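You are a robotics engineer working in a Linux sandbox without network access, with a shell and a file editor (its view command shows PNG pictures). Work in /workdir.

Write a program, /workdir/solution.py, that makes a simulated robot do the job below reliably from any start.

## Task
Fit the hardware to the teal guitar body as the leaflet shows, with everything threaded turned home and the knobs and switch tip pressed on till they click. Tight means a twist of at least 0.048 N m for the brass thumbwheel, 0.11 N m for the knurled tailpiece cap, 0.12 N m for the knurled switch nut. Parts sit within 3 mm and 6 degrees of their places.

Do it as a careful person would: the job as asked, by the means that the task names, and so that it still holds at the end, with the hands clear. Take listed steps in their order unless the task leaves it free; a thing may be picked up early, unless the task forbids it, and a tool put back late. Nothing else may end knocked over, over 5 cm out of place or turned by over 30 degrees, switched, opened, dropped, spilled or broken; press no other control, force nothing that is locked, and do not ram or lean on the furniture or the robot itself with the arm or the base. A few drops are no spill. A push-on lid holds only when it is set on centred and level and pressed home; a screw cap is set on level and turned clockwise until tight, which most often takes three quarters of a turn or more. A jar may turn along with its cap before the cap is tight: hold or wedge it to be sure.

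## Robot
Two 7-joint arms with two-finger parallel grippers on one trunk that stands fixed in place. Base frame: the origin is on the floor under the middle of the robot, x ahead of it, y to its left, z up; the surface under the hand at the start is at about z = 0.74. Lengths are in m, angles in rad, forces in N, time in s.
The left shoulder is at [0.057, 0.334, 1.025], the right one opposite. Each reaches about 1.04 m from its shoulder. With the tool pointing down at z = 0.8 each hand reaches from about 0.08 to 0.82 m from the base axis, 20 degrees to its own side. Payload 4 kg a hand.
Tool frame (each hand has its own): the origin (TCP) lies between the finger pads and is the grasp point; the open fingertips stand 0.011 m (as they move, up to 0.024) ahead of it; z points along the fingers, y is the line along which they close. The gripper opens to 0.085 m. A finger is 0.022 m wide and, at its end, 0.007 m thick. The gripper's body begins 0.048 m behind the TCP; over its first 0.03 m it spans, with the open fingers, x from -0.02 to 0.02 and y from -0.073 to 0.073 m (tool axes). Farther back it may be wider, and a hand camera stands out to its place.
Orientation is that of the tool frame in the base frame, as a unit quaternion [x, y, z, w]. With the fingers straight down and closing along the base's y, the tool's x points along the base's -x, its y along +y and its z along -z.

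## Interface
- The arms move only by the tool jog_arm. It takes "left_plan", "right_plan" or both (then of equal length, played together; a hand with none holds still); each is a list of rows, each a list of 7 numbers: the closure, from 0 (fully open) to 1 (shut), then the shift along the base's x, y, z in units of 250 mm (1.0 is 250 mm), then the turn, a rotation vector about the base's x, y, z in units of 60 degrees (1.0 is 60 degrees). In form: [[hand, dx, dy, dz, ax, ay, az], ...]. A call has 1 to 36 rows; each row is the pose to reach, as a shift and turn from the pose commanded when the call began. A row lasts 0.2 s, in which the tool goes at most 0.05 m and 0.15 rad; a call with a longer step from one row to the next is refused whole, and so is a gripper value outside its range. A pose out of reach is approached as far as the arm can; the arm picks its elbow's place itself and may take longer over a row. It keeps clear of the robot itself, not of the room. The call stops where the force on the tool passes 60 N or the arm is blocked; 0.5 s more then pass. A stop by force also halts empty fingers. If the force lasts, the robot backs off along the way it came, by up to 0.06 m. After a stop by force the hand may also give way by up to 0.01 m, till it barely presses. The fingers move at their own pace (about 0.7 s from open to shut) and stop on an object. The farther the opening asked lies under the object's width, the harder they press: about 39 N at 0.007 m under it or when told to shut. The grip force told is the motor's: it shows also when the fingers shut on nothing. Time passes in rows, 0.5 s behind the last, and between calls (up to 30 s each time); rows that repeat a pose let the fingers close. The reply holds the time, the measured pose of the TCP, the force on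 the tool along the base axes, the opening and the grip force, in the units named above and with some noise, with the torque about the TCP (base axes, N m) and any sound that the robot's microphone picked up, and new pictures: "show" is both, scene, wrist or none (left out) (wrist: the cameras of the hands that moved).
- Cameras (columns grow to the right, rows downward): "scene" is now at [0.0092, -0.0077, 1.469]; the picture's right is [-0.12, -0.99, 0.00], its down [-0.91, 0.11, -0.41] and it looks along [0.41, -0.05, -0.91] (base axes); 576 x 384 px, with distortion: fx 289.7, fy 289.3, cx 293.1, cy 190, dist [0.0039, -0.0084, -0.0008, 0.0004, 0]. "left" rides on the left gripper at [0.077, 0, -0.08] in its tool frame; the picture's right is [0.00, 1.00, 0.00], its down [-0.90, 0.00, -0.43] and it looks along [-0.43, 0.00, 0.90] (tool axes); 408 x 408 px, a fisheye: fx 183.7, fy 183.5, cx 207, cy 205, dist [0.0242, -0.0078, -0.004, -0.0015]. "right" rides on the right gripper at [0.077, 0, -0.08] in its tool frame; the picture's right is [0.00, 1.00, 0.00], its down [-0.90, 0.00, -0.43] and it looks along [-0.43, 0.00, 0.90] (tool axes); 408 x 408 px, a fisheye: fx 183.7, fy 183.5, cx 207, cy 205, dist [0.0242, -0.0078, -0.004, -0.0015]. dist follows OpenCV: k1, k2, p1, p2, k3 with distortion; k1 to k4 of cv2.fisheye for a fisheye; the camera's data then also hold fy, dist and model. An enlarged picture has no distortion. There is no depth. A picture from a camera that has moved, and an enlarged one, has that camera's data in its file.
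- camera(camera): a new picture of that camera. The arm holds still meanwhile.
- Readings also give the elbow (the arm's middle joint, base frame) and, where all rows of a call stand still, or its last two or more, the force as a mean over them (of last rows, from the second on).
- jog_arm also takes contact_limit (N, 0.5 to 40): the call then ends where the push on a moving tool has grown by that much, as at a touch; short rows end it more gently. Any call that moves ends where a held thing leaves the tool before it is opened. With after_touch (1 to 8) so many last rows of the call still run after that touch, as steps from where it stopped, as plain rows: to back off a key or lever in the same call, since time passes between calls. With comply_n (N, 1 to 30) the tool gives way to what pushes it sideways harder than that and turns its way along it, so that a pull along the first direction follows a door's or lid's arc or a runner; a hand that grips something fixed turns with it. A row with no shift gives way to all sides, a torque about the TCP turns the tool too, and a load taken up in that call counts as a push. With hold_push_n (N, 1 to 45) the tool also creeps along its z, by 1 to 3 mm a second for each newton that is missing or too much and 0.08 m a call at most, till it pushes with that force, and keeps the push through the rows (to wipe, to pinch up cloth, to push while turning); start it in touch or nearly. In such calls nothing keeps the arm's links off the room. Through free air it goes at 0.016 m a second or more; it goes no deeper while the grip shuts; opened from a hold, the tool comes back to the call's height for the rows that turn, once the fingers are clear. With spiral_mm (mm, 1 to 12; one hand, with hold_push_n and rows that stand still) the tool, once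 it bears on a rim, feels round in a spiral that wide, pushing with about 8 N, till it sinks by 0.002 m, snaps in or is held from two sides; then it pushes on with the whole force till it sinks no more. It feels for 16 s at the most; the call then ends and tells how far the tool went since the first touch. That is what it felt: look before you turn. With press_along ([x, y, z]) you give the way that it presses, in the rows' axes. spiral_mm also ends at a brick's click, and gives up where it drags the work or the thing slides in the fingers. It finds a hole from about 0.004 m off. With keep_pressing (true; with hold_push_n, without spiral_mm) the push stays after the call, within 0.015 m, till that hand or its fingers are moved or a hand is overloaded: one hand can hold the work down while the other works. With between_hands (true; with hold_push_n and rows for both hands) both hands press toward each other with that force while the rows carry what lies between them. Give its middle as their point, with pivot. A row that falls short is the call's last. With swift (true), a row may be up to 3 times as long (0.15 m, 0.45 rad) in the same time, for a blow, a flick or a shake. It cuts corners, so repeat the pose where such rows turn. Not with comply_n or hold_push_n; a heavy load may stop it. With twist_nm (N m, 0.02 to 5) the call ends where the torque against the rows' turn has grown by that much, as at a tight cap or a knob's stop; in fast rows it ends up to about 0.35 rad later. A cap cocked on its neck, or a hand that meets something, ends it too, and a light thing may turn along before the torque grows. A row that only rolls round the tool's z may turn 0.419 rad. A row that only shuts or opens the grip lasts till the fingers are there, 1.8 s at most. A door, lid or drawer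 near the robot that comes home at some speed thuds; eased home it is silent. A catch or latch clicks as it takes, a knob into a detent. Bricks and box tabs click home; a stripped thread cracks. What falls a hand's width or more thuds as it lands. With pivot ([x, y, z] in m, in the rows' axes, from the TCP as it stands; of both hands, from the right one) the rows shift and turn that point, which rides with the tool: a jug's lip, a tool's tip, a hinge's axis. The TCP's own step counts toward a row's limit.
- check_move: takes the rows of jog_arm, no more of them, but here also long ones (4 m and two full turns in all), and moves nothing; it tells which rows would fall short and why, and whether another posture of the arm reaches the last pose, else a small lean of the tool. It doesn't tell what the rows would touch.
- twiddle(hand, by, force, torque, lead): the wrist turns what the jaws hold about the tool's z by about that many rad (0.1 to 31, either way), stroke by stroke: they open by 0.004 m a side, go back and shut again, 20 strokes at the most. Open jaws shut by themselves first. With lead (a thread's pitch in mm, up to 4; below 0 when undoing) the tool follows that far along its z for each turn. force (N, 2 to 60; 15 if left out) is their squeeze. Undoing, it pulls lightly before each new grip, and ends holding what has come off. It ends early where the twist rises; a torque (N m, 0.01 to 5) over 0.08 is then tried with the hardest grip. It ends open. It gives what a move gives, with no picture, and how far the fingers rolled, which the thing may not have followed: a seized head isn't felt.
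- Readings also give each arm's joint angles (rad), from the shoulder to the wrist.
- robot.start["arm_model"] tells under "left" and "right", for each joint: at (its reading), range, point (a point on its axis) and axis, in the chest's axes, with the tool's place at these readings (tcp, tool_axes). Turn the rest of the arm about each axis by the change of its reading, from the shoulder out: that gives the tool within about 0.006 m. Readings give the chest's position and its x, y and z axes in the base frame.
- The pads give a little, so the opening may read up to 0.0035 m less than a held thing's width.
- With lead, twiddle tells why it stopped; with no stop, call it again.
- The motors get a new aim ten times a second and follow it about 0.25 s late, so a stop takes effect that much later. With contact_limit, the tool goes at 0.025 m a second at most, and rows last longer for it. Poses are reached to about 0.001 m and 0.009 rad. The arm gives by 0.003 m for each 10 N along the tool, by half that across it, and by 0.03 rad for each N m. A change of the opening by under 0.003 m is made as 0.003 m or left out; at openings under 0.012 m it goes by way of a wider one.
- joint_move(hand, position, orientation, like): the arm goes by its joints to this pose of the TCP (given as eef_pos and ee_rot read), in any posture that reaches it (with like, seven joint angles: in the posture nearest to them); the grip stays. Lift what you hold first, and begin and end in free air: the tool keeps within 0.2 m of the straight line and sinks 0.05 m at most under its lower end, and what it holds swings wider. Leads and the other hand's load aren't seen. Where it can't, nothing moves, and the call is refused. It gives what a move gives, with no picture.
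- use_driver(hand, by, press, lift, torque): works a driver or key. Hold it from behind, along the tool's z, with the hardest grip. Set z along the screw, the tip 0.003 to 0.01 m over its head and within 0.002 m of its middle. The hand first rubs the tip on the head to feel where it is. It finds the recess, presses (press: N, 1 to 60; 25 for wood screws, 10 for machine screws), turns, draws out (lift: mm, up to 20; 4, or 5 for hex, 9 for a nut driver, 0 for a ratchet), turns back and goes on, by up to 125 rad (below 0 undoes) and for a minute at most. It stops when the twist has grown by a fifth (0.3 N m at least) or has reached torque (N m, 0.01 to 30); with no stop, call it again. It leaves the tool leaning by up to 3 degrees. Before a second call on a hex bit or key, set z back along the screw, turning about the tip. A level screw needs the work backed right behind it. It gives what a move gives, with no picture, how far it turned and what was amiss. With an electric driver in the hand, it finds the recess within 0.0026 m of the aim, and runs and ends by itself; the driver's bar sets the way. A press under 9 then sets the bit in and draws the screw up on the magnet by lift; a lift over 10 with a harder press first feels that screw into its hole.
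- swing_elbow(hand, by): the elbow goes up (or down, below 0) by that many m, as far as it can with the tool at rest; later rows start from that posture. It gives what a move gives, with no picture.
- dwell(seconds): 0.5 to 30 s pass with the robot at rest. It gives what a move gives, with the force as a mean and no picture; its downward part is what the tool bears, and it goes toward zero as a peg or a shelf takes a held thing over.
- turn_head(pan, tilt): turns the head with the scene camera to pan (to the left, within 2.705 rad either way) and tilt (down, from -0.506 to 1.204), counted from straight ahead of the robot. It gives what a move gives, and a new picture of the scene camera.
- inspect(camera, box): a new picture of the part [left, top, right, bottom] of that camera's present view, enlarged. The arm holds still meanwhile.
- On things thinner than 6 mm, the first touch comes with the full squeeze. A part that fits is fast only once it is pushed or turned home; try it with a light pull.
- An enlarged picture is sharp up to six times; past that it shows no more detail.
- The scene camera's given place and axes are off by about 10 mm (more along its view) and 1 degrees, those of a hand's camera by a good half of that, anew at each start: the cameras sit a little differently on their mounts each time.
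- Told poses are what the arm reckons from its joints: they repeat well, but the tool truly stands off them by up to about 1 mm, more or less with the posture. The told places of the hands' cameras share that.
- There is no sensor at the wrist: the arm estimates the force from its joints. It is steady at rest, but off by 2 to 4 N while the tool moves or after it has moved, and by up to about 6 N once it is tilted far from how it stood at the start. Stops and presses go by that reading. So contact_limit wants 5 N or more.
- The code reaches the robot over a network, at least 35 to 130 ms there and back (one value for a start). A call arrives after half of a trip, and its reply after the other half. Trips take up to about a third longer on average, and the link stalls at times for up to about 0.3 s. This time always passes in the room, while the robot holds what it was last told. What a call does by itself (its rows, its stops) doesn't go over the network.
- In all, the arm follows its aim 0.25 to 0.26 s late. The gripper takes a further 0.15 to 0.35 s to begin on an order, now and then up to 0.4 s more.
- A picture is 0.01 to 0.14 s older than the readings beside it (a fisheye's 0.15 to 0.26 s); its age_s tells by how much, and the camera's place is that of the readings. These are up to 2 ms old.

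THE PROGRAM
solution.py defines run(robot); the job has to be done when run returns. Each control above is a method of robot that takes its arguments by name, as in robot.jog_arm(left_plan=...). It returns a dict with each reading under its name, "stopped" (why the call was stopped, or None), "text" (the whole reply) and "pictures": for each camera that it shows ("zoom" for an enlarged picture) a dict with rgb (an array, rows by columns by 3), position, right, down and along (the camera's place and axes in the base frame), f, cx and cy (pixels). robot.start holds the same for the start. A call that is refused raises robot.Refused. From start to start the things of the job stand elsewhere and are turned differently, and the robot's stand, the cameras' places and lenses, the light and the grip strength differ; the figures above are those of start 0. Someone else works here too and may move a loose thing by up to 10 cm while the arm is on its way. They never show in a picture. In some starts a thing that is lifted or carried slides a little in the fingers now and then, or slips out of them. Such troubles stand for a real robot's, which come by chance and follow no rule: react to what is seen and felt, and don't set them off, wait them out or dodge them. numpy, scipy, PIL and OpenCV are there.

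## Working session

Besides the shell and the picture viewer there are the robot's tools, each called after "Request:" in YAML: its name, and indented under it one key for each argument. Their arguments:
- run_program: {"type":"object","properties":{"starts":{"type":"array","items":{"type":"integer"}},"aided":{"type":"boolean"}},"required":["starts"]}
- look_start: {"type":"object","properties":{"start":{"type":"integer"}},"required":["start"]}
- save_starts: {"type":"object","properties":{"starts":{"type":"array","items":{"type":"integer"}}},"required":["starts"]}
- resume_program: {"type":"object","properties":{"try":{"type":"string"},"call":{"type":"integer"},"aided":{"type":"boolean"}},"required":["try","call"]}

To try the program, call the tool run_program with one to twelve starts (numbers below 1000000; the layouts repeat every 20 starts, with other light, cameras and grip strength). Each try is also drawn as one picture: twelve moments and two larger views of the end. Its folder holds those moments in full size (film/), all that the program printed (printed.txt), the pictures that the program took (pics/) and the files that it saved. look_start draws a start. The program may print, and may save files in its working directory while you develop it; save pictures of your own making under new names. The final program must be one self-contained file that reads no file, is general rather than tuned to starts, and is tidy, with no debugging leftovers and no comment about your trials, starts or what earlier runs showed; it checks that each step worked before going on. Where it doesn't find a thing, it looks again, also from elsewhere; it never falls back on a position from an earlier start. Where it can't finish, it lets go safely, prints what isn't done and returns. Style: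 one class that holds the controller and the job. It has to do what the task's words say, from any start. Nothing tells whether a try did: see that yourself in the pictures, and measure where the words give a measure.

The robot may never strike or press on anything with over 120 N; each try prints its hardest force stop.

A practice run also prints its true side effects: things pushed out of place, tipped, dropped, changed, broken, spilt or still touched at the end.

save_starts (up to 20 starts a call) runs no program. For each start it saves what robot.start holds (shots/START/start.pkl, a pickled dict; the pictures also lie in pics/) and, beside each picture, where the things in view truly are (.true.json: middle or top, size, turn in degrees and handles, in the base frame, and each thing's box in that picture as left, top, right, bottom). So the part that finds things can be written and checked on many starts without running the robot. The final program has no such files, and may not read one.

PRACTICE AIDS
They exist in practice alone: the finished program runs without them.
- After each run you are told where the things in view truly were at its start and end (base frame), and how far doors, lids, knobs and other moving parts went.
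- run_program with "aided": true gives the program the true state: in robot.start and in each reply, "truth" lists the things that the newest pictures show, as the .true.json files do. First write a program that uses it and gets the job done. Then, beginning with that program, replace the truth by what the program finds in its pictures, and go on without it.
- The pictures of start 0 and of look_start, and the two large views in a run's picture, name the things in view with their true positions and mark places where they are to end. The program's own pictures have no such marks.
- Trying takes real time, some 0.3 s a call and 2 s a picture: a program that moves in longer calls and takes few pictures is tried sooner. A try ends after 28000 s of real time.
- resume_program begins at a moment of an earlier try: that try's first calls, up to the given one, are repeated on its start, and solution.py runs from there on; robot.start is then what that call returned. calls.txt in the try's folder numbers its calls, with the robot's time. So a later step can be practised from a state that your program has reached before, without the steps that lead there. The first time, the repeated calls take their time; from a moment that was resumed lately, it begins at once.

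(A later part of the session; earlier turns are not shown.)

```bash
cd /workdir && cat src/core.py src/shapes.py
```

```text
import itertools
import math

import cv2
import numpy as np
from scipy.spatial.transform import Rotation


class Record:
    def __init__(self, **fields):
        vars(self).update(fields)


# ---------------------------------------------------------------- poses (4x4, mm and rad)

UP = np.array([0.0, 0.0, 1.0])


def pose(p=(0, 0, 0), turn=(0, 0, 0)):
    T = np.eye(4)
    T[:3, :3] = cv2.Rodrigues(np.array(turn, float))[0]
    T[:3, 3] = p
    return T


def shift(x=0.0, y=0.0, z=0.0):
    return pose((x, y, z))


def spin(x=0.0, y=0.0, z=0.0):
    return pose(turn=(x, y, z))


def inverse(T):
    return np.linalg.inv(T)


def apply(T, points):
    return np.asarray(points, float) @ T[:3, :3].T + T[:3, 3]


def turn_of(T):
    return Rotation.from_matrix(T[:3, :3]).as_rotvec()


def twist_of(T):
    return np.r_[T[:3, 3], turn_of(T)]


def placed(T, p):
    out = T.copy()
    out[:3, 3] = p
    return out


def between(A, B, share):
    return placed(pose(turn=share * turn_of(B @ inverse(A))) @ A, A[:3, 3] + share * (B[:3, 3] - A[:3, 3]))


def heading(v):
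    return math.atan2(v[1], v[0])


def wrap(angle, period=2 * math.pi):
    return (angle + period / 2) % period - period / 2


def norm(v):
    return float(np.linalg.norm(v))


def unit(v):
    return v / max(norm(v), 1e-9)


# ---------------------------------------------------------------- solids and their edges

def solid(profile, at=(0, 0), core=(0, 0), hollow=False, rims=None, sides=True, knurled=False):
    """A rectangle of half sizes `core`, widened by the radii of `profile`: (radius, height) pairs.

    `rims` lists the profile's corners that show as edges even inside its outline (all of them if left out).
    """
    profile = np.array(profile, float)
    return Record(at=np.array(at, float), core=np.array(core, float), r=profile[:, 0], z=profile[:, 1],
                  hollow=hollow, rims=range(len(profile)) if rims is None else rims, sides=sides, knurled=knurled)


def inside(solids, points, margin=0.0):
    """Which points lie in the solids grown by `margin`; hollow ones cut into those before them."""
    x, y, z = points[..., 0], points[..., 1], points[..., 2]
    hit = np.zeros(x.shape, bool)
    for s in solids:
        grow = -margin if s.hollow else margin
        ends = abs(margin) if s.hollow and margin < 0 else grow
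        dx, dy = np.abs(x - s.at[0]) - s.core[0], np.abs(y - s.at[1]) - s.core[1]
        out = np.hypot(np.maximum(dx, 0), np.maximum(dy, 0)) + np.minimum(np.maximum(dx, dy), 0)
        here = (z >= s.z[0] - ends) & (z <= s.z[-1] + ends) & (out <= np.interp(z, s.z, s.r) + grow)
        hit = hit & ~here if s.hollow else hit | here
    return hit


def rim_samples(s, k, step):
    """Points and tangents round the k-th corner of a solid's profile."""
    r, (a, b) = s.r[k], s.core
    count = max(int(r * math.pi / 2 / step + 0.5), 0 if a or b else 3)
    points, tangents = [], []
    for q, (sx, sy) in enumerate(((1, 1), (-1, 1), (-1, -1), (1, -1))):
        t = (q + (np.arange(count) + 0.5) / max(count, 1)) * math.pi / 2
        points.append(np.c_[sx * a + r * np.cos(t), sy * b + r * np.sin(t)])
        tangents.append(np.c_[-np.sin(t), np.cos(t)])
        half = b if q % 2 else a
        n = int(2 * half / step + 0.5)
        t = ((np.arange(n) + 0.5) / max(n, 1) * 2 - 1) * half
        edge = np.full(n, sx * (a + r) if q % 2 else sy * (b + r))
        points.append(np.c_[edge, t] if q % 2 else np.c_[t, edge])
        tangents.append(np.tile((0.0, 1.0) if q % 2 else (1.0, 0.0), (n, 1)))
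    points, tangents = np.vstack(points) + s.at, np.vstack(tangents)
    return np.c_[points, np.full(len(points), s.z[k])], np.c_[tangents, np.zeros(len(points))]


def side_samples(s, eye, step):
    """Points and tangents along the two outlines that a solid's wall shows from `eye`."""
    points, tangents = [np.zeros((0, 3))], [np.zeros((0, 3))]
    for r0, z0, r1, z1 in zip(s.r, s.z, s.r[1:], s.z[1:]):
        n = int((z1 - z0) / step + 0.3)
        for sign in (1, -1) if n else ():
            corner = s.at
            for _ in range(2):
                d = eye[:2] - corner
                cos = (r0 + (r1 - r0) / (z1 - z0) * (eye[2] - z0)) / max(norm(d), 1e-6)
                angle = heading(d) + sign * math.acos(min(1.0, max(-1.0, cos)))
                out = np.array([math.cos(angle), math.sin(angle)])
                corner = s.at + np.sign(out) * s.core
            if abs(cos) < 0.9:
                a, b = np.r_[corner + r0 * out, z0], np.r_[corner + r1 * out, z1]
                points.append(a + np.outer((np.arange(n) + 0.5) / n, b - a))
                tangents.append(np.tile((b - a) / norm(b - a), (n, 1)))
    return np.vstack(points), np.vstack(tangents)


def horizon_samples(s, k, eye, step):
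    """The stretch of a rim that lies on the solid's outline as seen from `eye`."""
    points, tangents = rim_samples(s, k, step)
    ray = eye - points
    out = ray[:, 0] * tangents[:, 1] - ray[:, 1] * tangents[:, 0]
    r, z = np.r_[-1, s.r, -1], np.r_[s.z[0], s.z, s.z[-1]]
    below, above = (out * (z[i + 1] - z[i]) > ray[:, 2] * (r[i + 1] - r[i]) for i in (k, k + 1))
    return points[below != above], tangents[below != above]


def knurl_samples(s, eye, step):
    """A few of the ridges on a knurled wall that faces `eye`."""
    angles = heading(eye) + np.array([-0.7, -0.25, 0.25, 0.7] if math.hypot(*eye[:2]) > 1.3 * abs(eye[2]) else [])
    points = [(s.r[0] * math.cos(a), s.r[0] * math.sin(a), z) for a in angles for z in np.arange(s.z[0] + 2, s.z[-1] - 1, step)]
    return np.reshape(points, (-1, 3)), np.tile(UP, (len(points), 1))


def all_edges(solids, eye, step):
    pieces = [rim_samples(s, k, step) for s in solids for k in s.rims]
    for s in solids:
        if s.sides and not s.hollow:
            pieces += [horizon_samples(s, k, eye, step) for k in range(len(s.z)) if k not in s.rims]
            pieces += [side_samples(s, eye, step)] + ([knurl_samples(s, eye, step)] if s.knurled else [])
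    return np.vstack([p for p, _ in pieces]), np.vstack([t for _, t in pieces])


def hidden(solids, points, eye, margin=-0.15):
    """Which points have one of the solids between them and `eye`."""
    ray = eye - points
    ray /= np.linalg.norm(ray, axis=1, keepdims=True)
    steps = np.r_[0.6, np.arange(1.2, 20, 1.4), np.geomspace(21, 110, 8)]
    return inside(solids, points[:, None] + ray[:, None] * steps[:, None], margin).any(axis=1)


# ---------------------------------------------------------------- pictures

def camera_pose(picture):
    axes = np.column_stack([picture[k] for k in ("right", "down", "along")])
    u, _, vt = np.linalg.svd(axes)
    T = np.eye(4)
    T[:3, :3], T[:3, 3] = u @ vt, 1000 * np.array(picture["position"])
    return T


def project(lens, points):
    """Pixels of points given in the camera's frame."""
    x, y, z = points[..., 0], points[..., 1], points[..., 2]
    if lens.dist is None:
        scale = 1 / np.maximum(z, 1.0)
    else:
        r = np.maximum(np.hypot(x, y), 1e-9)
        t = np.arctan2(r, z)
        scale = t * (1 + sum(k * t ** (2 * i + 2) for i, k in enumerate(lens.dist))) / r
    return np.stack([lens.cx + lens.fx * x * scale, lens.cy + lens.fy * y * scale], axis=-1)


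def lens_of(picture):
    fisheye = picture.get("model") == "fisheye"
    return Record(fx=picture["f"], fy=picture.get("fy", picture["f"]), cx=picture["cx"], cy=picture["cy"],
                  dist=list(picture["dist"]) if fisheye else None, size=picture["rgb"].shape[1::-1])


def prepare(rgb):
    """The picture smoothed and brought to a common brightness, and the gradient that its grain gives."""
    image = cv2.GaussianBlur(rgb.astype(np.float32), (0, 0), 0.8)
    image *= 130 / max(float(np.percentile(image.max(axis=2), 60)), 60.0)
    slope = np.linalg.norm(image[1:-1, 2:] - image[1:-1, :-2], axis=2) / 2
    return image, float(np.percentile(slope, 40))


def sample(image, pixels):
    flat = pixels.reshape(len(pixels), -1, 2).astype(np.float32)
    values = cv2.remap(image, flat, None, cv2.INTER_LINEAR, borderMode=cv2.BORDER_REPLICATE)
    return values.reshape(pixels.shape[:-1] + image.shape[2:])


def in_frame(lens, pixels, border=2):
    return ((pixels >= border) & (pixels <= np.array(lens.size) - 1 - border)).all(axis=-1)


def edge_strength(view, pixels, normals, reach):
    """How clearly (0 to 1) an edge crosses each normal at every whole pixel within `reach`."""
    along = normals[:, ::-1] * (1, -1)
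    across = np.arange(-reach - 2, reach + 3)
    taps = np.linspace(-2.4, 2.4, 5)
    grid = (pixels[:, None, None] + across[:, None, None] * normals[:, None, None]
            + taps[:, None] * along[:, None, None])
    colours = sample(view.image, grid)
    slope = (colours[:, 2:] - colours[:, :-2]) / 2
    level = np.linalg.norm(slope.mean(axis=2), axis=-1)
    aslant = np.linalg.norm(colours[:, 1:-1, -1] - colours[:, 1:-1, 0], axis=-1) / 4.8
    peak = (level[:, 1:-1] >= level[:, :-2]) & (level[:, 1:-1] > level[:, 2:])
    bend = np.minimum(level[:, :-2] - 2 * level[:, 1:-1] + level[:, 2:], -1e-6)
    offset = across[2:-2] + np.clip((level[:, :-2] - level[:, 2:]) / (2 * bend), -0.5, 0.5)
    clear = np.maximum(level - 0.7 * aslant - 0.6 * view.grain, 0)[:, 1:-1]
    return peak * clear / (clear + 2.0 + view.grain), offset


# ---------------------------------------------------------------- what the things look like (mm)

def block(a, b, corner, z0, z1, **options):
    return solid([(corner, z0), (corner, z1)], core=(a - corner, b - corner), **options)


def drum(r, z0, z1, **options):
    return solid([(r, z0), (r, z1)], **options)


def pin(r, z0, z1, at):
    return solid([(r, z0), (r, z1 - 1), (r - 1, z1)], at=at, rims=[1, 2])


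def poles(r, z):
    return [drum(r, z - 0.1, z, at=(10.2 * i - 25.5, y), rims=[1], sides=False) for i in range(6) for y in (9.5, -9.5)]


def kind(name, hand, solids, half, height, tone, wall, span, bite, usual=(0,), fallen=(), rights=30, flips=False, bonus=0.0):
    """A sort of part: z is its way up, x its length; `flips` if it looks the same upside down.

    The pads take it by a `wall` (from and to which height), `span` apart and best `bite` deep. It rests at some
    `usual` tilts and at others once `fallen`; let go at a tilt under `rights` it stands up. `bonus` favours it over
    plainer shapes in a search.
    """
    return Record(name=name, hand=hand, solids=solids, half=half, height=height, tone=tone, wall=wall, span=span, bite=bite,
                  usual=usual, rests=usual + fallen, rights=rights, flips=flips, bonus=bonus, round=half[0] == half[1])


TIPPED = 30
TONES = {"grey": ((0.28, 0.6), (0.85, 1.12), (0.75, 1.15)), "metal": ((0.22, 2), (0.75, 1.15), (0.42, 1.2)),
         "silver": ((0.45, 2), (0.75, 1.15), (0.42, 1.2)), "black": ((0, 0.27), (0.75, 1.2), (0.55, 1.3)),
         "cream": ((0.35, 2), (0.8, 1.08), (0.5, 0.92)), "brass": ((0.35, 2), (0.7, 1.05), (0.25, 0.8)),
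         "amber": ((0.35, 2), (0.4, 0.78), (0, 0.27))}
PAD = kind("foam pad", "right", [block(32.9, 16.8, 0.5, 0, 11.8)], (33, 17), 12, "grey", (0, 11.8), 33.6, 6.8, fallen=(90,), rights=45, flips=True)
SILVER = kind("silver pickup", "right", [block(34.7, 18.8, 3, 0, 27.5)] + poles(2.45, 27.7),
              (35, 19), 28, "silver", (0, 27.5), 37.6, 9, fallen=(90, 180, 270), rights=40, bonus=0.15)
BLACK = kind("black pickup", "right", [block(34.9, 18.9, 3, 0, 24.1)]
             + [block(34.9, 9.15, 9.15, 24.1, 27.3, at=(0, y), rims=[1]) for y in (9.5, -9.5)] + poles(2.35, 27.8),
             (35, 19), 28, "black", (0, 24.1), 37.8, 6.1, fallen=(90, 180, 270), rights=40, bonus=0.1)
RING = kind("pickup ring", "right", [block(43.8, 23.3, 3, 0, 8.9), block(35.7, 19.7, 2, 0, 8.9, hollow=True)],
            (44, 23.5), 9, "cream", (0, 8.9), 46.6, 7.4, rights=50, flips=True, bonus=0.15)
WHEEL = kind("thumbwheel", "left", [drum(8.8, 0, 5), drum(2.65, 0, 5, hollow=True)],
             (9, 9), 5, "brass", (0, 5), 17.6, 5.5, fallen=(90, 180), rights=45, flips=True)
BRIDGE = kind("saddle bridge", "left", [block(43.8, 6.75, 0.3, 0, 8.8), block(30, 4, 0.3, 8.8, 10, rims=[1])]
              + [drum(3.15, 0, 8.8, at=(x, 0), hollow=True) for x in (37, -37)],
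              (44, 7), 10, "metal", (0, 8.8), 13.5, 7.3, (0, 90), (180, 270), rights=42, bonus=0.08)
BAR = kind("tailpiece", "left", [block(50.7, 8.85, 0.3, 0, 13.7)] + [drum(4.6, 0, 13.7, at=(x, 0), hollow=True) for x in (41, -41)],
           (51, 9), 14, "metal", (0, 13.7), 17.7, 11.7, (0, 90), rights=42, flips=True)
CAP = kind("tailpiece cap", "left", [drum(7.85, 0, 13.8, knurled=True), drum(4.1, 0, 10, hollow=True, rims=[0])],
           (8, 8), 14, "metal", (0, 13.8), 15.7, 11.8, (0, TIPPED, 90, 180), rights=36)
JACK = kind("jack plate", "left", [solid([(8.1, 0), (9.6, 1.3), (9.6, 19.5)], rims=[1]),
                                   solid([(16, 19.5), (16, 20.3), (15, 21.6)], rims=[2]), drum(7.5, 21.6, 24.1),
                                   drum(4.6, 24.1, 25.4, rims=[1]), drum(3.2, 10, 25.4, hollow=True, rims=[1])],
            (16, 16), 25.4, "metal", (19.5, 21), 32, 4, (0, 71), rights=12, bonus=0.15)
WASHER = kind("switch washer", "right", [drum(15, 0, 2), drum(6.4, 0, 2, hollow=True)],
              (15, 15), 2, "cream", (0, 2), 30, 4.5, rights=50, flips=True)
NUT = kind("switch nut", "right", [drum(9.7, 0, 6), drum(6.3, 0, 6, hollow=True)],
           (10, 10), 6, "metal", (0, 6), 19.4, 5.8, fallen=(90, 180), rights=45, flips=True)
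KNOB = [solid([(11.3, 0), (11.9, 0.6), (11.55, 14), (10.2, 16.2)], rims=[0, 3]), drum(5.8, 16.2, 16.6, rims=[1], sides=False),
        drum(3.1, 0, 12, hollow=True, rims=[0])]
AMBER, VOLUME = (kind(tone + " knob", "left", KNOB, (11.8, 11.8), 16.6, tone, (0.6, 14), 23.5, 11, (0, TIPPED, 90, 180), rights=35, bonus=0.08)
                 for tone in ("amber", "black"))
TIP = kind("switch tip", "right", [solid([(3.8, 0), (5, 4.2), (5, 13.9), (3.8, 17.2)], rims=[0, 3]), drum(2.1, 0, 10, hollow=True, rims=[0])],
           (5, 5), 17.2, "cream", (4.2, 13.9), 10, 9.9, (0, 90, 180), rights=11)

# The body's frame lies in its face: x across, y toward the tail.
BODY_HEIGHT = 44.0
CAVITY_DEPTH, POCKET_DEPTH = 26.0, 15.7
BRIDGE_CAVITY, NECK_CAVITY = (0, 29.3), (0, -56.7)
POSTS, STUDS = [(37, 81.3), (-37, 81.3)], [(41, 129.3), (-41, 129.3)]
POTS = [(-114, 133.3), (-118, 85.3), (-104, 38.3), (-90, -8.7)]
SWITCH, JACK_HOLE = (-92, -60.7), (-72, 173.3)
FITTINGS = (
    [s for at in POSTS for s in (drum(5.2, 0, 2.5, at=at, rims=[1], sides=False), pin(2.45, 2.5, 19, at))]
    + [s for at in STUDS for s in (drum(7, 0, 3, at=at, rims=[1], sides=False), pin(3.95, 3, 25, at))]
    + [s for at in POTS for s in (drum(5.5, 0, 2, at=at, rims=[], sides=False), pin(2.95, 2, 16, at))]
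    + [solid([(5.95, 0), (5.95, 7.2), (5.3, 7.9)], at=SWITCH, rims=[0, 2]), drum(3.4, 7.9, 13.4, at=SWITCH, rims=[1]),
       pin(1.95, 13.4, 26, SWITCH)])
RECESSES = (
    [block(36, 20, 3, -CAVITY_DEPTH, 0, at=at, hollow=True, rims=[1]) for at in (BRIDGE_CAVITY, NECK_CAVITY)]
    + [block(28, 37, 3, -POCKET_DEPTH, 0, at=(0, -135), hollow=True, rims=[]),
       drum(10.3, -25, 0, at=JACK_HOLE, hollow=True, rims=[1])]
    + [drum(2.1, -POCKET_DEPTH - 0.1, -POCKET_DEPTH, at=(x, y), hollow=True, rims=[1]) for x in (18, -18) for y in (-110.7, -152.7)])
BODY = [block(110, 190, 1, -BODY_HEIGHT, 0, rims=[], sides=False)] + RECESSES + FITTINGS
OUTLINE = np.array([(x, y, 0.0) for x, y in (
    (-86, 206), (-118, 186), (-138, 166), (-153, 136), (-158, 105), (-154, 71), (-132, 6), (-126, -48), (-131, -119),
    (-124, -148), (-112, -158), (-100, -156), (-74, -128), (-62, -125), (-48, -131), (-40, -146), (-34, -171), (33, -172),
    (43, -156), (58, -160), (69, -172), (78, -200), (92, -219), (108, -212), (119, -198), (128, -170), (128, -142),
    (110, -70), (108, -44), (114, -16), (144, 39), (156, 74), (158, 112), (148, 148), (120, 182), (88, 204), (44, 216),
    (0, 220), (-55, 214))])
FACE = np.insert(OUTLINE, 17, [(-30, -171, 0), (-30, -96, 0), (30, -96, 0), (30, -171, 0)], axis=0)


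def beyond_rim(body, point):
    """How far outside the body's outline a point lies."""
    return -cv2.pointPolygonTest(np.float32(OUTLINE[:, :2]), tuple(apply(inverse(body), (*point[:2], 0))[:2]), True)


BOARD_HEIGHT, STAND_HEIGHT = 8.0, 7.0
BOARD = [block(160, 100, 0.5, 0, BOARD_HEIGHT, rims=[1], sides=False)]
BOARD_EDGES = [((-130, -100), (130, -100)), ((160, -70), (160, 70)), ((130, 100), (-130, 100)), ((-160, 70), (-160, -70))]
BENCH_FRONT = 210.0
LEAFLET = [block(153, 211, 0.5, -3, 0, at=(153, 0), rims=[1], sides=False)]
LEAFLET_LEAN = spin(y=-math.pi / 3)
RAG_HEIGHT = 130.0
CAMERA_BOX = (30, -25, -130), (105, 25, -68)
WRIST_BOX = (-48, -48, -360), (48, 48, -200)
CABINET = [block(500, 150, 1, 0, 330, at=(0, -450))]


def tip_reach(width):
    """How far the fingertips stand ahead of the TCP."""
    return math.sqrt(59.2 ** 2 - (width / 2 - 4.9) ** 2) - 33.4


def gripper_boxes(width):
    """The hand as boxes in the tool's frame: their low and high corners."""
    y, z = width / 2, tip_reach(width)
    half = [((-11, y, z - 37.5), (11, y + 6.7, z)), ((-7, y + 6, z - 38), (7, y + 11, z - 3)),
            ((-7, y + 6, z - 38), (7, y + 15, z - 9)), ((-14, y + 1, z - 60), (14, y + 19, z - 36)),
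            ((-20, y + 1, -60), (20, y + 33, z - 42)), ((-20, 0, -90), (20, max(y + 33, 64), -48))]
    boxes = half + [((lo[0], -hi[1], lo[2]), (hi[0], -lo[1], hi[2])) for lo, hi in half]
    return np.array(boxes + [((-40, -44, -200), (40, 44, -80))], float)


def finger_edges(width):
    """Points and tangents on the edges of the pads that a hand's own camera sees."""
    tip = tip_reach(width)
    back, lines = tip - 37.5, []
    for side in (1, -1):
        face, seam, outer = (side * (width / 2 + y) for y in (0.05, 1.65, 6.65))
        lines += [((11, seam, back), (11, seam, tip - 5), 14), ((11, outer, back), (11, outer, tip - 5), 14),
                  ((-11, face, back), (-11, face, tip - 5), 14), ((11, face, back), (11, outer, back), 6),
                  ((-6, face, tip), (6, face, tip), 8), ((9.6, face, tip - 1.4), (9.6, outer, tip - 1.4), 6),
                  ((-11, face, back), (-11, seam, back), 2), ((11, face, back), (-11, face, back), 8)]
    points = np.vstack([a + np.outer((np.arange(n) + 0.5) / n, np.subtract(b, a)) for a, b, n in lines])
    tangents = np.vstack([np.tile(np.subtract(b, a) / norm(np.subtract(b, a)), (n, 1)) for a, b, n in lines])
    return points, tangents


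def gripper_skin(width):
    """Points all over the hand, its camera and the wrist, in the tool's frame."""
    points = []
    for low, high in [*gripper_boxes(width), CAMERA_BOX, WRIST_BOX]:
        counts = np.ceil(np.subtract(high, low) / (4 if high[2] > -10 else 9 if high[2] > -150 else 24)).astype(int) + 1
        grid = np.stack(np.meshgrid(*map(np.linspace, low, high, counts)), axis=-1).reshape(-1, 3)
        points.append(grid[((grid == low) | (grid == high)).any(axis=1)])
    return np.vstack(points)


def seat(kind, at, home, entry, rest=None, tips=None, twist=None):
    """A part's place on the body, with the heights of its foot: `home`, at the `entry`, and at `rest` when only laid on.

    One that doesn't get home by itself is pressed on, or turned with the fingertips at `tips` up to a `twist` (N m).
    """
    return Record(kind=kind, pose=shift(*at, home), entry=entry, rest=home if rest is None else rest, tips=tips, twist=twist,
                  pressed=rest is not None and twist is None, part=None, fast=False, felt=False, done=False)


def leaflet_steps():
    return ([seat(PAD, at, -CAVITY_DEPTH, 0) for at in (BRIDGE_CAVITY, NECK_CAVITY)]
            + [seat(BLACK, BRIDGE_CAVITY, -14, 0), seat(SILVER, NECK_CAVITY, -14, 0)]
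            + [seat(RING, at, 0, 13) for at in (BRIDGE_CAVITY, NECK_CAVITY)]
            + [seat(WHEEL, at, 3, 19, 6.7, 2.5, 0.09) for at in POSTS]
            + [seat(BAR, (0, STUDS[0][1]), 3, 25), seat(BRIDGE, (0, POSTS[0][1]), 8, 19)]
            + [seat(CAP, at, 17.3, 25, 22.7, 19.5, 0.15) for at in STUDS]
            + [seat(JACK, JACK_HOLE, -19.5, 0), seat(WASHER, SWITCH, 0, 8), seat(NUT, SWITCH, 2, 8, 7.4, 3.5, 0.165)]
            + [seat(kind, at, 3.2, 16, 4.3) for kind, at in zip((AMBER, AMBER, VOLUME, VOLUME), POTS)]
            + [seat(TIP, SWITCH, 14.2, 26, 21.5)])
```

```bash
cd /workdir && cat src/motion.py
```

```text
# ---------------------------------------------------------------- the arms and their holds

HANDS = ("left", "right")
SIDE = {"left": 1, "right": -1}
SHOULDER = {"left": np.array([57.0, 334.0, 1025.0]), "right": np.array([57.0, -334.0, 1025.0])}
UPPER_ARM, FOREARM, WRIST = 421.0, 314.0, 309.0
DOWN = spin(x=math.pi)
FULL_OPEN = 85.0
LEAST_BITE = 3.9
NUDGE = 20.0
CAMERA_MOUNT = shift(77, 0, -80) @ spin(y=-0.4451) @ spin(z=math.pi / 2)


def upright(p, yaw=0.0, lean=0.0):
    """The tool pointing down at p, its camera toward `yaw`; a lean above 0 brings the camera lower."""
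    return placed(spin(z=yaw) @ spin(y=lean) @ DOWN, p)


def split_yaw(T):
    """A tool's yaw, and the turn that then tips it from straight down."""
    q = Rotation.from_matrix((T @ DOWN)[:3, :3]).as_quat()
    yaw = wrap(2 * math.atan2(q[2], q[3]))
    return yaw, turn_of(spin(z=-yaw) @ T @ DOWN)


def easy_yaw(hand, p):
    """The yaw that leaves the wrist's last joint in the middle of its range."""
    return heading(p - SHOULDER[hand]) - 0.3 * SIDE[hand]


def to_wrist(hand, T):
    return T[:3, 3] - WRIST * T[:3, 2] - SHOULDER[hand]


def within_reach(hand, T, spare=0.0):
    """T, moved toward the shoulder or away from it till the arm is neither stretched out nor folded up."""
    reach = to_wrist(hand, T)
    least, most = (math.sqrt(max(stretch ** 2 - reach[2] ** 2, 0)) for stretch in (270 + spare, 730 - spare))
    return shift(*(reach[:2] * (np.clip(norm(reach[:2]), least, most) / norm(reach[:2]) - 1))) @ T


def strain(hand, T):
    """How awkward a pose of the tool is for the arm."""
    reach = to_wrist(hand, T)
    stretch = norm(reach)
    if not 275 < stretch < 726:
        return math.inf
    out = reach / stretch
    over = UP - out * out[2]
    cos = (stretch ** 2 + FOREARM ** 2 - UPPER_ARM ** 2) / (2 * stretch * FOREARM)
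    forearm = (cos * out - math.sqrt(1 - cos ** 2) * over / norm(over)) @ T[:3, :3]
    bend, wound = math.acos(np.clip(forearm[2], -1, 1)), abs(wrap(heading(forearm) + 0.3 * SIDE[hand]))
    return (0.3 * max(stretch - 700, 0) + 0.05 * max(340 - stretch, 0) + 0.3 * wound + 8 * max(wound - 2.2, 0)
            + 12 * max(0.5 - bend, bend - 1.8, 0))


def righted(kind, T, up=UP):
    """The pose of a part that looks the same upside down, taken with its top toward `up`."""
    return upended(kind, T) if kind.flips and T[:3, 2] @ up < 0 else T


def landing(kind, in_hand, width):
    """How best to lean a hand that sets a part down: the way up in the tool's frame, the tilt left, and a cost."""
    axis, length = in_hand[:3, 2], in_hand[:3, 0] * (not kind.round)
    start = unit(length * length[2] - UP)
    slant, way = math.acos(np.clip(axis @ start, -1, 1)), unit(axis - start * (axis @ start) + (1e-6, 0, 0))
    turns = np.linspace(0, min(slant, np.interp(way[0], (-0.9, -0.3, 0.3, 0.9), (0.52, 0.95, 0.95, 1.19))), 18)
    ups = np.outer(np.cos(turns), start) + np.outer(np.sin(turns), way)
    leans = np.arccos(np.clip(-ups[:, 2], -1, 1))
    corners = gripper_boxes(width + 3)[:, list(np.ndindex(2, 2, 2)), np.arange(3)].reshape(-1, 3)
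    falls = np.maximum((outline_of(kind, in_hand) @ ups.T).min(axis=0) - (corners @ ups.T).min(axis=0) + 0.5, 0)
    tilts, topples = np.degrees(slant - turns), 173 - math.degrees(math.atan2(kind.span, kind.height))
    costs = np.where(tilts <= kind.rights, 3 * tilts / kind.rights, 14 + np.abs(tilts - 90) / 8 + 25 * (tilts > topples))
    costs += 1.5 * leans + 1.2 * falls
    best = costs.argmin()
    return Record(up=ups[best], tilt=tilts[best], fall=falls[best], cost=costs[best])


def faces_of(kind):
    """The pairs of walls that the pads can take: the turn that faces them, their span, half sizes and middle height."""
    (a, b), rise, middle = kind.half, (kind.wall[1] - kind.wall[0]) / 2, sum(kind.wall) / 2
    if kind.round:
        return [(spin(z=t), kind.span, (0, rise), middle) for t in np.arange(24) * math.pi / 12]
    faces = [(spin(z=t), kind.span, (a, rise), middle) for t in (0, math.pi)]
    faces += [(spin(x=t), kind.height - 0.3, (a, b), kind.height / 2) for t in (math.pi / 2, -math.pi / 2)]
    return faces + [(spin(z=t), 2 * a - 0.4, (b, rise), middle) for t in (math.pi / 2, -math.pi / 2) if a < 36]


def grasps_of(kind, T):
    """The ways to take a part from above, with their costs; a `direct` one lets it go straight to its place."""
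    grasps = []
    for (face, span, halves, middle), quarter, pitch in itertools.product(faces_of(kind), range(4), (0, 12, -12, 24, -24, 36, -36)):
        base, lean = shift(z=middle) @ face @ spin(y=quarter * math.pi / 2), spin(y=math.radians(pitch))
        finger = lean @ shift(z=tip_reach(span)) @ DOWN
        across, deep = halves[::-1] if quarter % 2 else halves
        rise = (T @ base @ finger)[2, :3]
        if rise[2] > -0.75 or (quarter and abs(rise[1]) > 0.5):
            continue
        direct, best = base[2, 2] > 0.9 and abs(pitch) <= 24, kind.bite if base[2, 2] > 0.9 else 8
        cost = 12 * abs(rise[1]) * kind.round + 2 * max(-rise[0], 0) + abs(pitch) / (5 if direct else 24) + 2.5 * (span > 60)
        for along in (x for x in (0, 2, -2, 4, -4, 7, -7, 16, -16) if abs(x) <= across + 7 and (abs(x) != 2 or quarter)):
            brim = apply(base, [(np.clip(along + x, -across, across), 0, deep) for x in (-7, 7)])
            for bite in [best] + [b for b in (9, 7, 5, 4, 3, 2.2, 1.6) if b < best - 0.3]:
                hold = base @ shift(along, 0, deep - bite) @ finger
                overlap = tip_reach(span) - apply(inverse(hold), brim)[:, 2].min()
                if overlap < LEAST_BITE:
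                    break
                price = cost + abs(along) / 8 + 0.5 * max(abs(along) - across, 0) + 0.3 * (best - bite) + 8 / bite - 8 / best
                price += 1.5 * max(5 - overlap, 0) + (0 if direct else 10 + landing(kind, inverse(hold), span).cost)
                grasps += [Record(tool=T @ hold, widths=(span + 2 * gap, span), squeeze=0, direct=direct, cost=price + more)
                           for gap, more in ((5, 0), (2.2, 1.5))]
    return grasps


def between_pads(kind, T):
    """A part's pose in the tool's frame once the pads have squared and centred it."""
    middle, axes = middle_of(kind, T) * (1, 0, 1), T[:3, :3]
    if kind.round:
        turn = np.cross(axes[:, 2], axes[:, 2] * (1, 0, 1))
    else:
        face = axes[:, np.abs(axes[1]).argmax()]
        turn = np.cross(face, (0, np.sign(face[1]), 0))
    return placed(pose(turn=turn) @ T, middle) @ shift(z=-kind.height / 2)


class Setback(Exception):
    """A step didn't come out as it should."""


class GuitarJob:
    """Drives the robot and does the job."""

    def __init__(self, robot):
        self.robot, self.state = robot, robot.start
        self.fisheye = {h: lens_of(robot.start["pictures"][h]) for h in HANDS}
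        self.correction = {h: np.eye(4) for h in HANDS}
        self.bias = {h: np.zeros(3) for h in HANDS}
        self.aim = {h: self.tool(h) for h in HANDS}
        self.closure, self.held = dict.fromkeys(HANDS, 0.0), dict.fromkeys(HANDS)
        self.moved_at, self.clicks, self.working, self.cramped = -1.0, 0, set(HANDS), set()
        self.table = 740.0
        self.body, self.nudged = shift(470, 40, self.table + BODY_HEIGHT), np.zeros(3)
        self.boards, self.fixtures, self.mirages, self.dropped = {}, [], [], None
        self.seats = leaflet_steps()
        self.parts = [Record(kind=seat.kind, pose=None, last_pose=None, in_hand=None, sided=False, misses=0, searches=0) for seat in self.seats]

    # ------------------------------------------------------------ moving

    def call(self, name, **arguments):
        try:
            return getattr(self.robot, name)(**arguments)
        except self.robot.Refused as refusal:
            raise Setback(f"the robot refused a call: {refusal}") from refusal

    def act(self, name, **arguments):
        self.state = self.call(name, **arguments)
        self.moved_at = self.state["time"]
        self.clicks += any(line.startswith("heard") and "snap" in line for line in self.state["text"].splitlines())
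        self.note_reply(name)
        return self.state["stopped"]

    def rest(self, seconds=0.5):
        self.state = self.call("dwell", seconds=seconds)

    def tool(self, hand):
        T = shift(*(1000 * np.array(self.state[hand + "_eef_pos"]) + self.bias[hand]))
        T[:3, :3] = Rotation.from_quat(self.state[hand + "_ee_rot"]).as_matrix()
        return T

    def width(self, hand):
        return 1000 * self.state[hand + "_width"]

    def jog(self, hand, poses, closures=None, **options):
        """Plays poses as rows, which count from the pose last aimed at. Tells why it was stopped, if it was."""
        start = self.aim[hand]
        rows = [[closure, *((T[:3, 3] - start[:3, 3]) / 250), *(turn_of(T @ inverse(start)) * 3 / math.pi)]
                for T, closure in zip(poses, closures or [self.closure[hand]] * len(poses))]
        stopped = self.act("jog_arm", **{hand + "_plan": rows}, **options)
        self.aim[hand] = self.tool(hand) if stopped else poses[-1]
        if stopped and self.held[hand] and not self.holding(hand):
            raise Setback(f"the {self.held[hand].kind.name} slipped out of the fingers")
        return stopped

    def feel(self, hand, goal, step=2.5, tries=3, limit=6.0):
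        """Goes straight toward a pose, slowly, till something pushes back. Tells how far short the tool stays.

        The force reading is rough, so a stop far short of the pose is believed only if the tool gets no farther.
        """
        start = self.aim[hand]
        way = goal[:3, 3] - start[:3, 3]
        count = min(max(math.ceil(norm(way) / step), math.ceil(norm(turn_of(goal @ inverse(start))) / 0.03), 1), 36)
        stopped = self.jog(hand, [between(start, goal, (i + 1) / count) for i in range(count)], contact_limit=limit)
        short = float((goal[:3, 3] - self.tool(hand)[:3, 3]) @ unit(way))
        if stopped and "row's line" in stopped:
            self.aim[hand] = between(goal, start, short / max(norm(way), 1e-6))
        return self.feel(hand, goal, step, tries - 1, limit) if tries > 1 and 3.5 < short < norm(way) - 1.5 else short

    def path(self, hand, goals, pace):
        """Eased rows through the goals, turning the way round that keeps the wrist off its stops."""
        here = self.aim[hand]
        yaw, tip = split_yaw(here)
        wound = easy_yaw(hand, here[:3, 3]) - SIDE[hand] * self.state[hand + "_joint angles"][6]
        knots = [np.r_[here[:3, 3], wound + wrap(yaw - wound), tip]]
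        for T in goals:
            yaw, tip = split_yaw(T)
            centre = knots[-1][3] if abs(wrap(yaw - knots[-1][3])) < 0.15 else easy_yaw(hand, T[:3, 3])
            knots.append(np.r_[T[:3, 3], centre + wrap(yaw - centre), tip])
        knots = np.array(knots)
        steps = np.diff(knots, axis=0)
        turns = np.abs(steps[:, 3]) + np.linalg.norm(steps[:, 4:], axis=1)
        marks = np.r_[0, np.cumsum(np.maximum(np.linalg.norm(steps[:, :3], axis=1) / (47 * pace), turns / 0.14) + 1e-6)]
        count = math.ceil(marks[-1] + 0.9) if marks[-1] > 0.3 else 1
        speeds = np.minimum(1, 0.55 * np.minimum(np.arange(count) + 1, count - np.arange(count)))
        along = np.cumsum(speeds) / speeds.sum() * marks[-1]
        rows = np.column_stack([np.interp(along, marks, column) for column in knots.T])
        return [placed(spin(z=row[3]) @ pose(turn=row[4:]) @ DOWN, row[:3]) for row in rows]

    def move(self, hand, *goals, pace=1.0):
        """Goes through free air."""
        poses = self.path(hand, goals, pace)
        while poses:
            count = next((i for i, T in enumerate(poses[:36]) if norm(turn_of(T @ inverse(self.aim[hand]))) > 2.8), 36)
            stopped = self.jog(hand, poses[:count])
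            if stopped:
                raise Setback(f"the {hand} arm was stopped: {stopped}")
            poses = poses[count:]
        miss = self.tool(hand) @ inverse(self.aim[hand])
        off = norm(self.tool(hand)[:3, 3] - self.aim[hand][:3, 3]) + 100 * norm(turn_of(miss))
        self.aim[hand] = between(self.aim[hand], self.tool(hand), 0.5 if off < 5 else 1)
        if off > 15:
            self.cramped.add(hand)
            raise Setback(f"the {hand} arm fell {off:.0f} mm short")

    def open_to(self, hand, width):
        """Sets the opening that the fingers take with the next move."""
        self.closure[hand] = float(np.clip(1 - width / FULL_OPEN, 0, 1))

    def grip(self, hand, width):
        self.open_to(hand, width)
        self.jog(hand, [self.aim[hand]])

    def holding(self, hand):
        part = self.held[hand]
        if part is None or self.state[hand + "_grasp_force"] < 1.2:
            return False
        return (6 if part.kind is PAD else part.span - 3) < self.width(hand) < part.span + 2.4

    # ------------------------------------------------------------ keeping clear

    def prisms(self, skip):
        """What stands on the bench: outlines, their heights, and the extra berth that each is given."""
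        found = [prism(outline_of_solids(BOARD, T)) for T in self.boards.values()] + self.fixtures
        found += [prism(outline_of_solids(CABINET, shift(*T[:3, 3]))) for hand, T in self.boards.items() if hand == "right"]
        found += [(apply(self.body, rim)[:, :2], self.body[2, 3] - depth, 3.0) for rim, depth in ((FACE, 0), (OUTLINE, POCKET_DEPTH))]
        found += [prism(outline_of_solids([s], self.body), 1.5) for s in FITTINGS]
        return found + [prism(outline_of(p.kind, p.pose)) for p in self.parts if p.pose is not None and p is not skip]

    def headroom(self, clouds, margins, skip=None):
        """For each margin, how high each cloud of points stands over whatever is on the bench within it."""
        spots = np.vstack(clouds)[:, :2]
        low, prisms, rooms = spots.min(axis=0), sorted(self.prisms(skip), key=lambda entry: entry[1]), []
        cells = [tuple(np.round(cloud[:, :2] - low).astype(int).T) for cloud in clouds]
        for margin in margins:
            relief = np.full(np.ceil(spots.max(axis=0) - low).astype(int) + 1, self.table, np.float32)
            for outline, top, berth in prisms:
                corners = [np.int32((outline - low)[:, ::-1] * 8)]
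                cv2.fillPoly(relief, corners, float(top), shift=3)
                cv2.polylines(relief, corners, True, float(top), max(int(2 * (margin + berth)), 1), shift=3)
            rooms.append([(cloud[:, 2] - relief[cell]).min() for cloud, cell in zip(clouds, cells)])
        return np.array(rooms)

    def bulk(self, hand):
        """Points on a hand and on what it holds, in the tool's frame."""
        held = self.held[hand]
        if held is None:
            return gripper_skin(FULL_OPEN * (1 - self.closure[hand]))
        return np.vstack([gripper_skin(held.span), outline_of(held.kind, held.in_hand)])

    def raised(self, hand, T, room, margin=8.0):
        """T, or as far above it as gives the hand and its load that much room below."""
        return shift(z=max(room - self.headroom([apply(T, self.bulk(hand))], [margin]).min(), 0)) @ T

    def travel(self, hand, goal):
        """Goes up, across and down to a pose, over all that stands on the way."""
        here, bulk = self.aim[hand], self.bulk(hand)
        floor = max(here[2, 3], goal[2, 3])
        ends = [placed(T, (*T[:2, 3], floor)) for T in (here, goal)]
        clouds = [apply(T, bulk[::3]) for T in ends + self.path(hand, ends, 0.4)[::2] if abs(T[2, 3] - floor) < 1]
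        far = norm(goal[:2, 3] - here[:2, 3]) > 130 or norm(turn_of(goal @ inverse(here))) > 0.2
        rise = max((25 if far else 10) - self.headroom(clouds, [20 if far else 6]).min(), 0)
        self.move(hand, *(within_reach(hand, shift(z=rise) @ T) for T in ends), goal)

    def carry(self, hand, goal):
        """Takes a held part to a pose, slowly and low over whatever it passes, so that it can't fall far."""
        here, bulk = self.aim[hand], self.bulk(hand)
        poses = [here] + [within_reach(hand, T, 3) for T in self.path(hand, [goal], 0.25)]
        spots = np.array([T[:3, 3] for T in poses])
        room = 13 + self.held[hand].kind.half[0] / 6
        needs = spots[:, 2] + room - self.headroom([apply(T, bulk) for T in poses], [14])[0]
        along = np.cumsum(np.r_[0, np.linalg.norm(np.diff(spots[:, :2], axis=0), axis=1) + 3])
        heights = (needs - 0.8 * np.abs(along - along[:, None])).max(axis=1)
        self.move(hand, *(within_reach(hand, placed(T, (*T[:2, 3], z))) for T, z in zip(poses, heights)), goal, pace=0.5)

    def back_off(self, hand, distance=25.0):
        """Draws the hand back along its fingers, even if it has to be started twice."""
        goal = within_reach(hand, self.aim[hand] @ shift(z=-distance))
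        if self.jog(hand, self.path(hand, [goal], 0.25)):
            self.move(hand, goal, pace=0.25)

    def choose(self, hand, options, skip=None):
        """The cheapest of some poses of the tool in which the hand fits among the things, open as wide as each says."""
        for option in options:
            option.cost += strain(hand, option.tool)
        options, best = sorted(options, key=lambda option: option.cost), Record(cost=math.inf)
        skins = {widths: np.vstack([gripper_skin(w) for w in widths]) for widths in {option.widths for option in options}}
        while options and options[0].cost < best.cost:
            some, options = options[:80], options[80:]
            rooms = self.headroom([apply(option.tool, skins[option.widths]) for option in some], (0.5, 1.5, 3, 6), skip)
            cramp = np.array([[6], [3], [1], [0]]) + np.where(rooms > -1.2, 3 * np.maximum(-rooms, 0), np.inf)
            for option, cost in zip(some, cramp.min(axis=0)):
                option.cost += cost
            best = min([best] + some, key=lambda option: option.cost)
        return best if best.cost < math.inf else None

    def park(self, hand):
        self.travel(hand, upright((380, self.body[1, 3] * 0.5 + SIDE[hand] * 440, self.table + 280)))
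        self.working.discard(hand)

    def unwind(self, hand):
        """If an arm has got into an odd posture, takes it back into the one that it began in."""
        angles = self.state[hand + "_joint angles"]
        if hand in self.cramped or abs(angles[0]) > 2.2 or angles[5] < 0:
            spot = np.array([450, self.body[1, 3] * 0.5 + SIDE[hand] * 250, self.table + 300])
            high = within_reach(hand, placed(self.aim[hand], (*self.aim[hand][:2, 3], spot[2])), 20)
            self.jog(hand, self.path(hand, [high], 0.6))
            self.cramped.discard(hand)
            if self.tool(hand)[2, 3] > self.table + 200:
                orientation = Rotation.from_matrix(upright(spot, easy_yaw(hand, spot))[:3, :3]).as_quat()
                self.act("joint_move", hand=hand, position=(spot / 1000).tolist(), orientation=orientation.tolist(),
                         like=[*self.robot.start[hand + "_joint angles"][:6], 0.0])
                self.note("unwound", angles, self.state[hand + "_joint angles"])
            self.aim[hand] = self.tool(hand)

    def take_turn(self, hand):
        """Gets the other hand out of the way."""
        for other in self.working - {hand}:
            self.park(other)
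        self.working.add(hand)
        self.unwind(hand)
```

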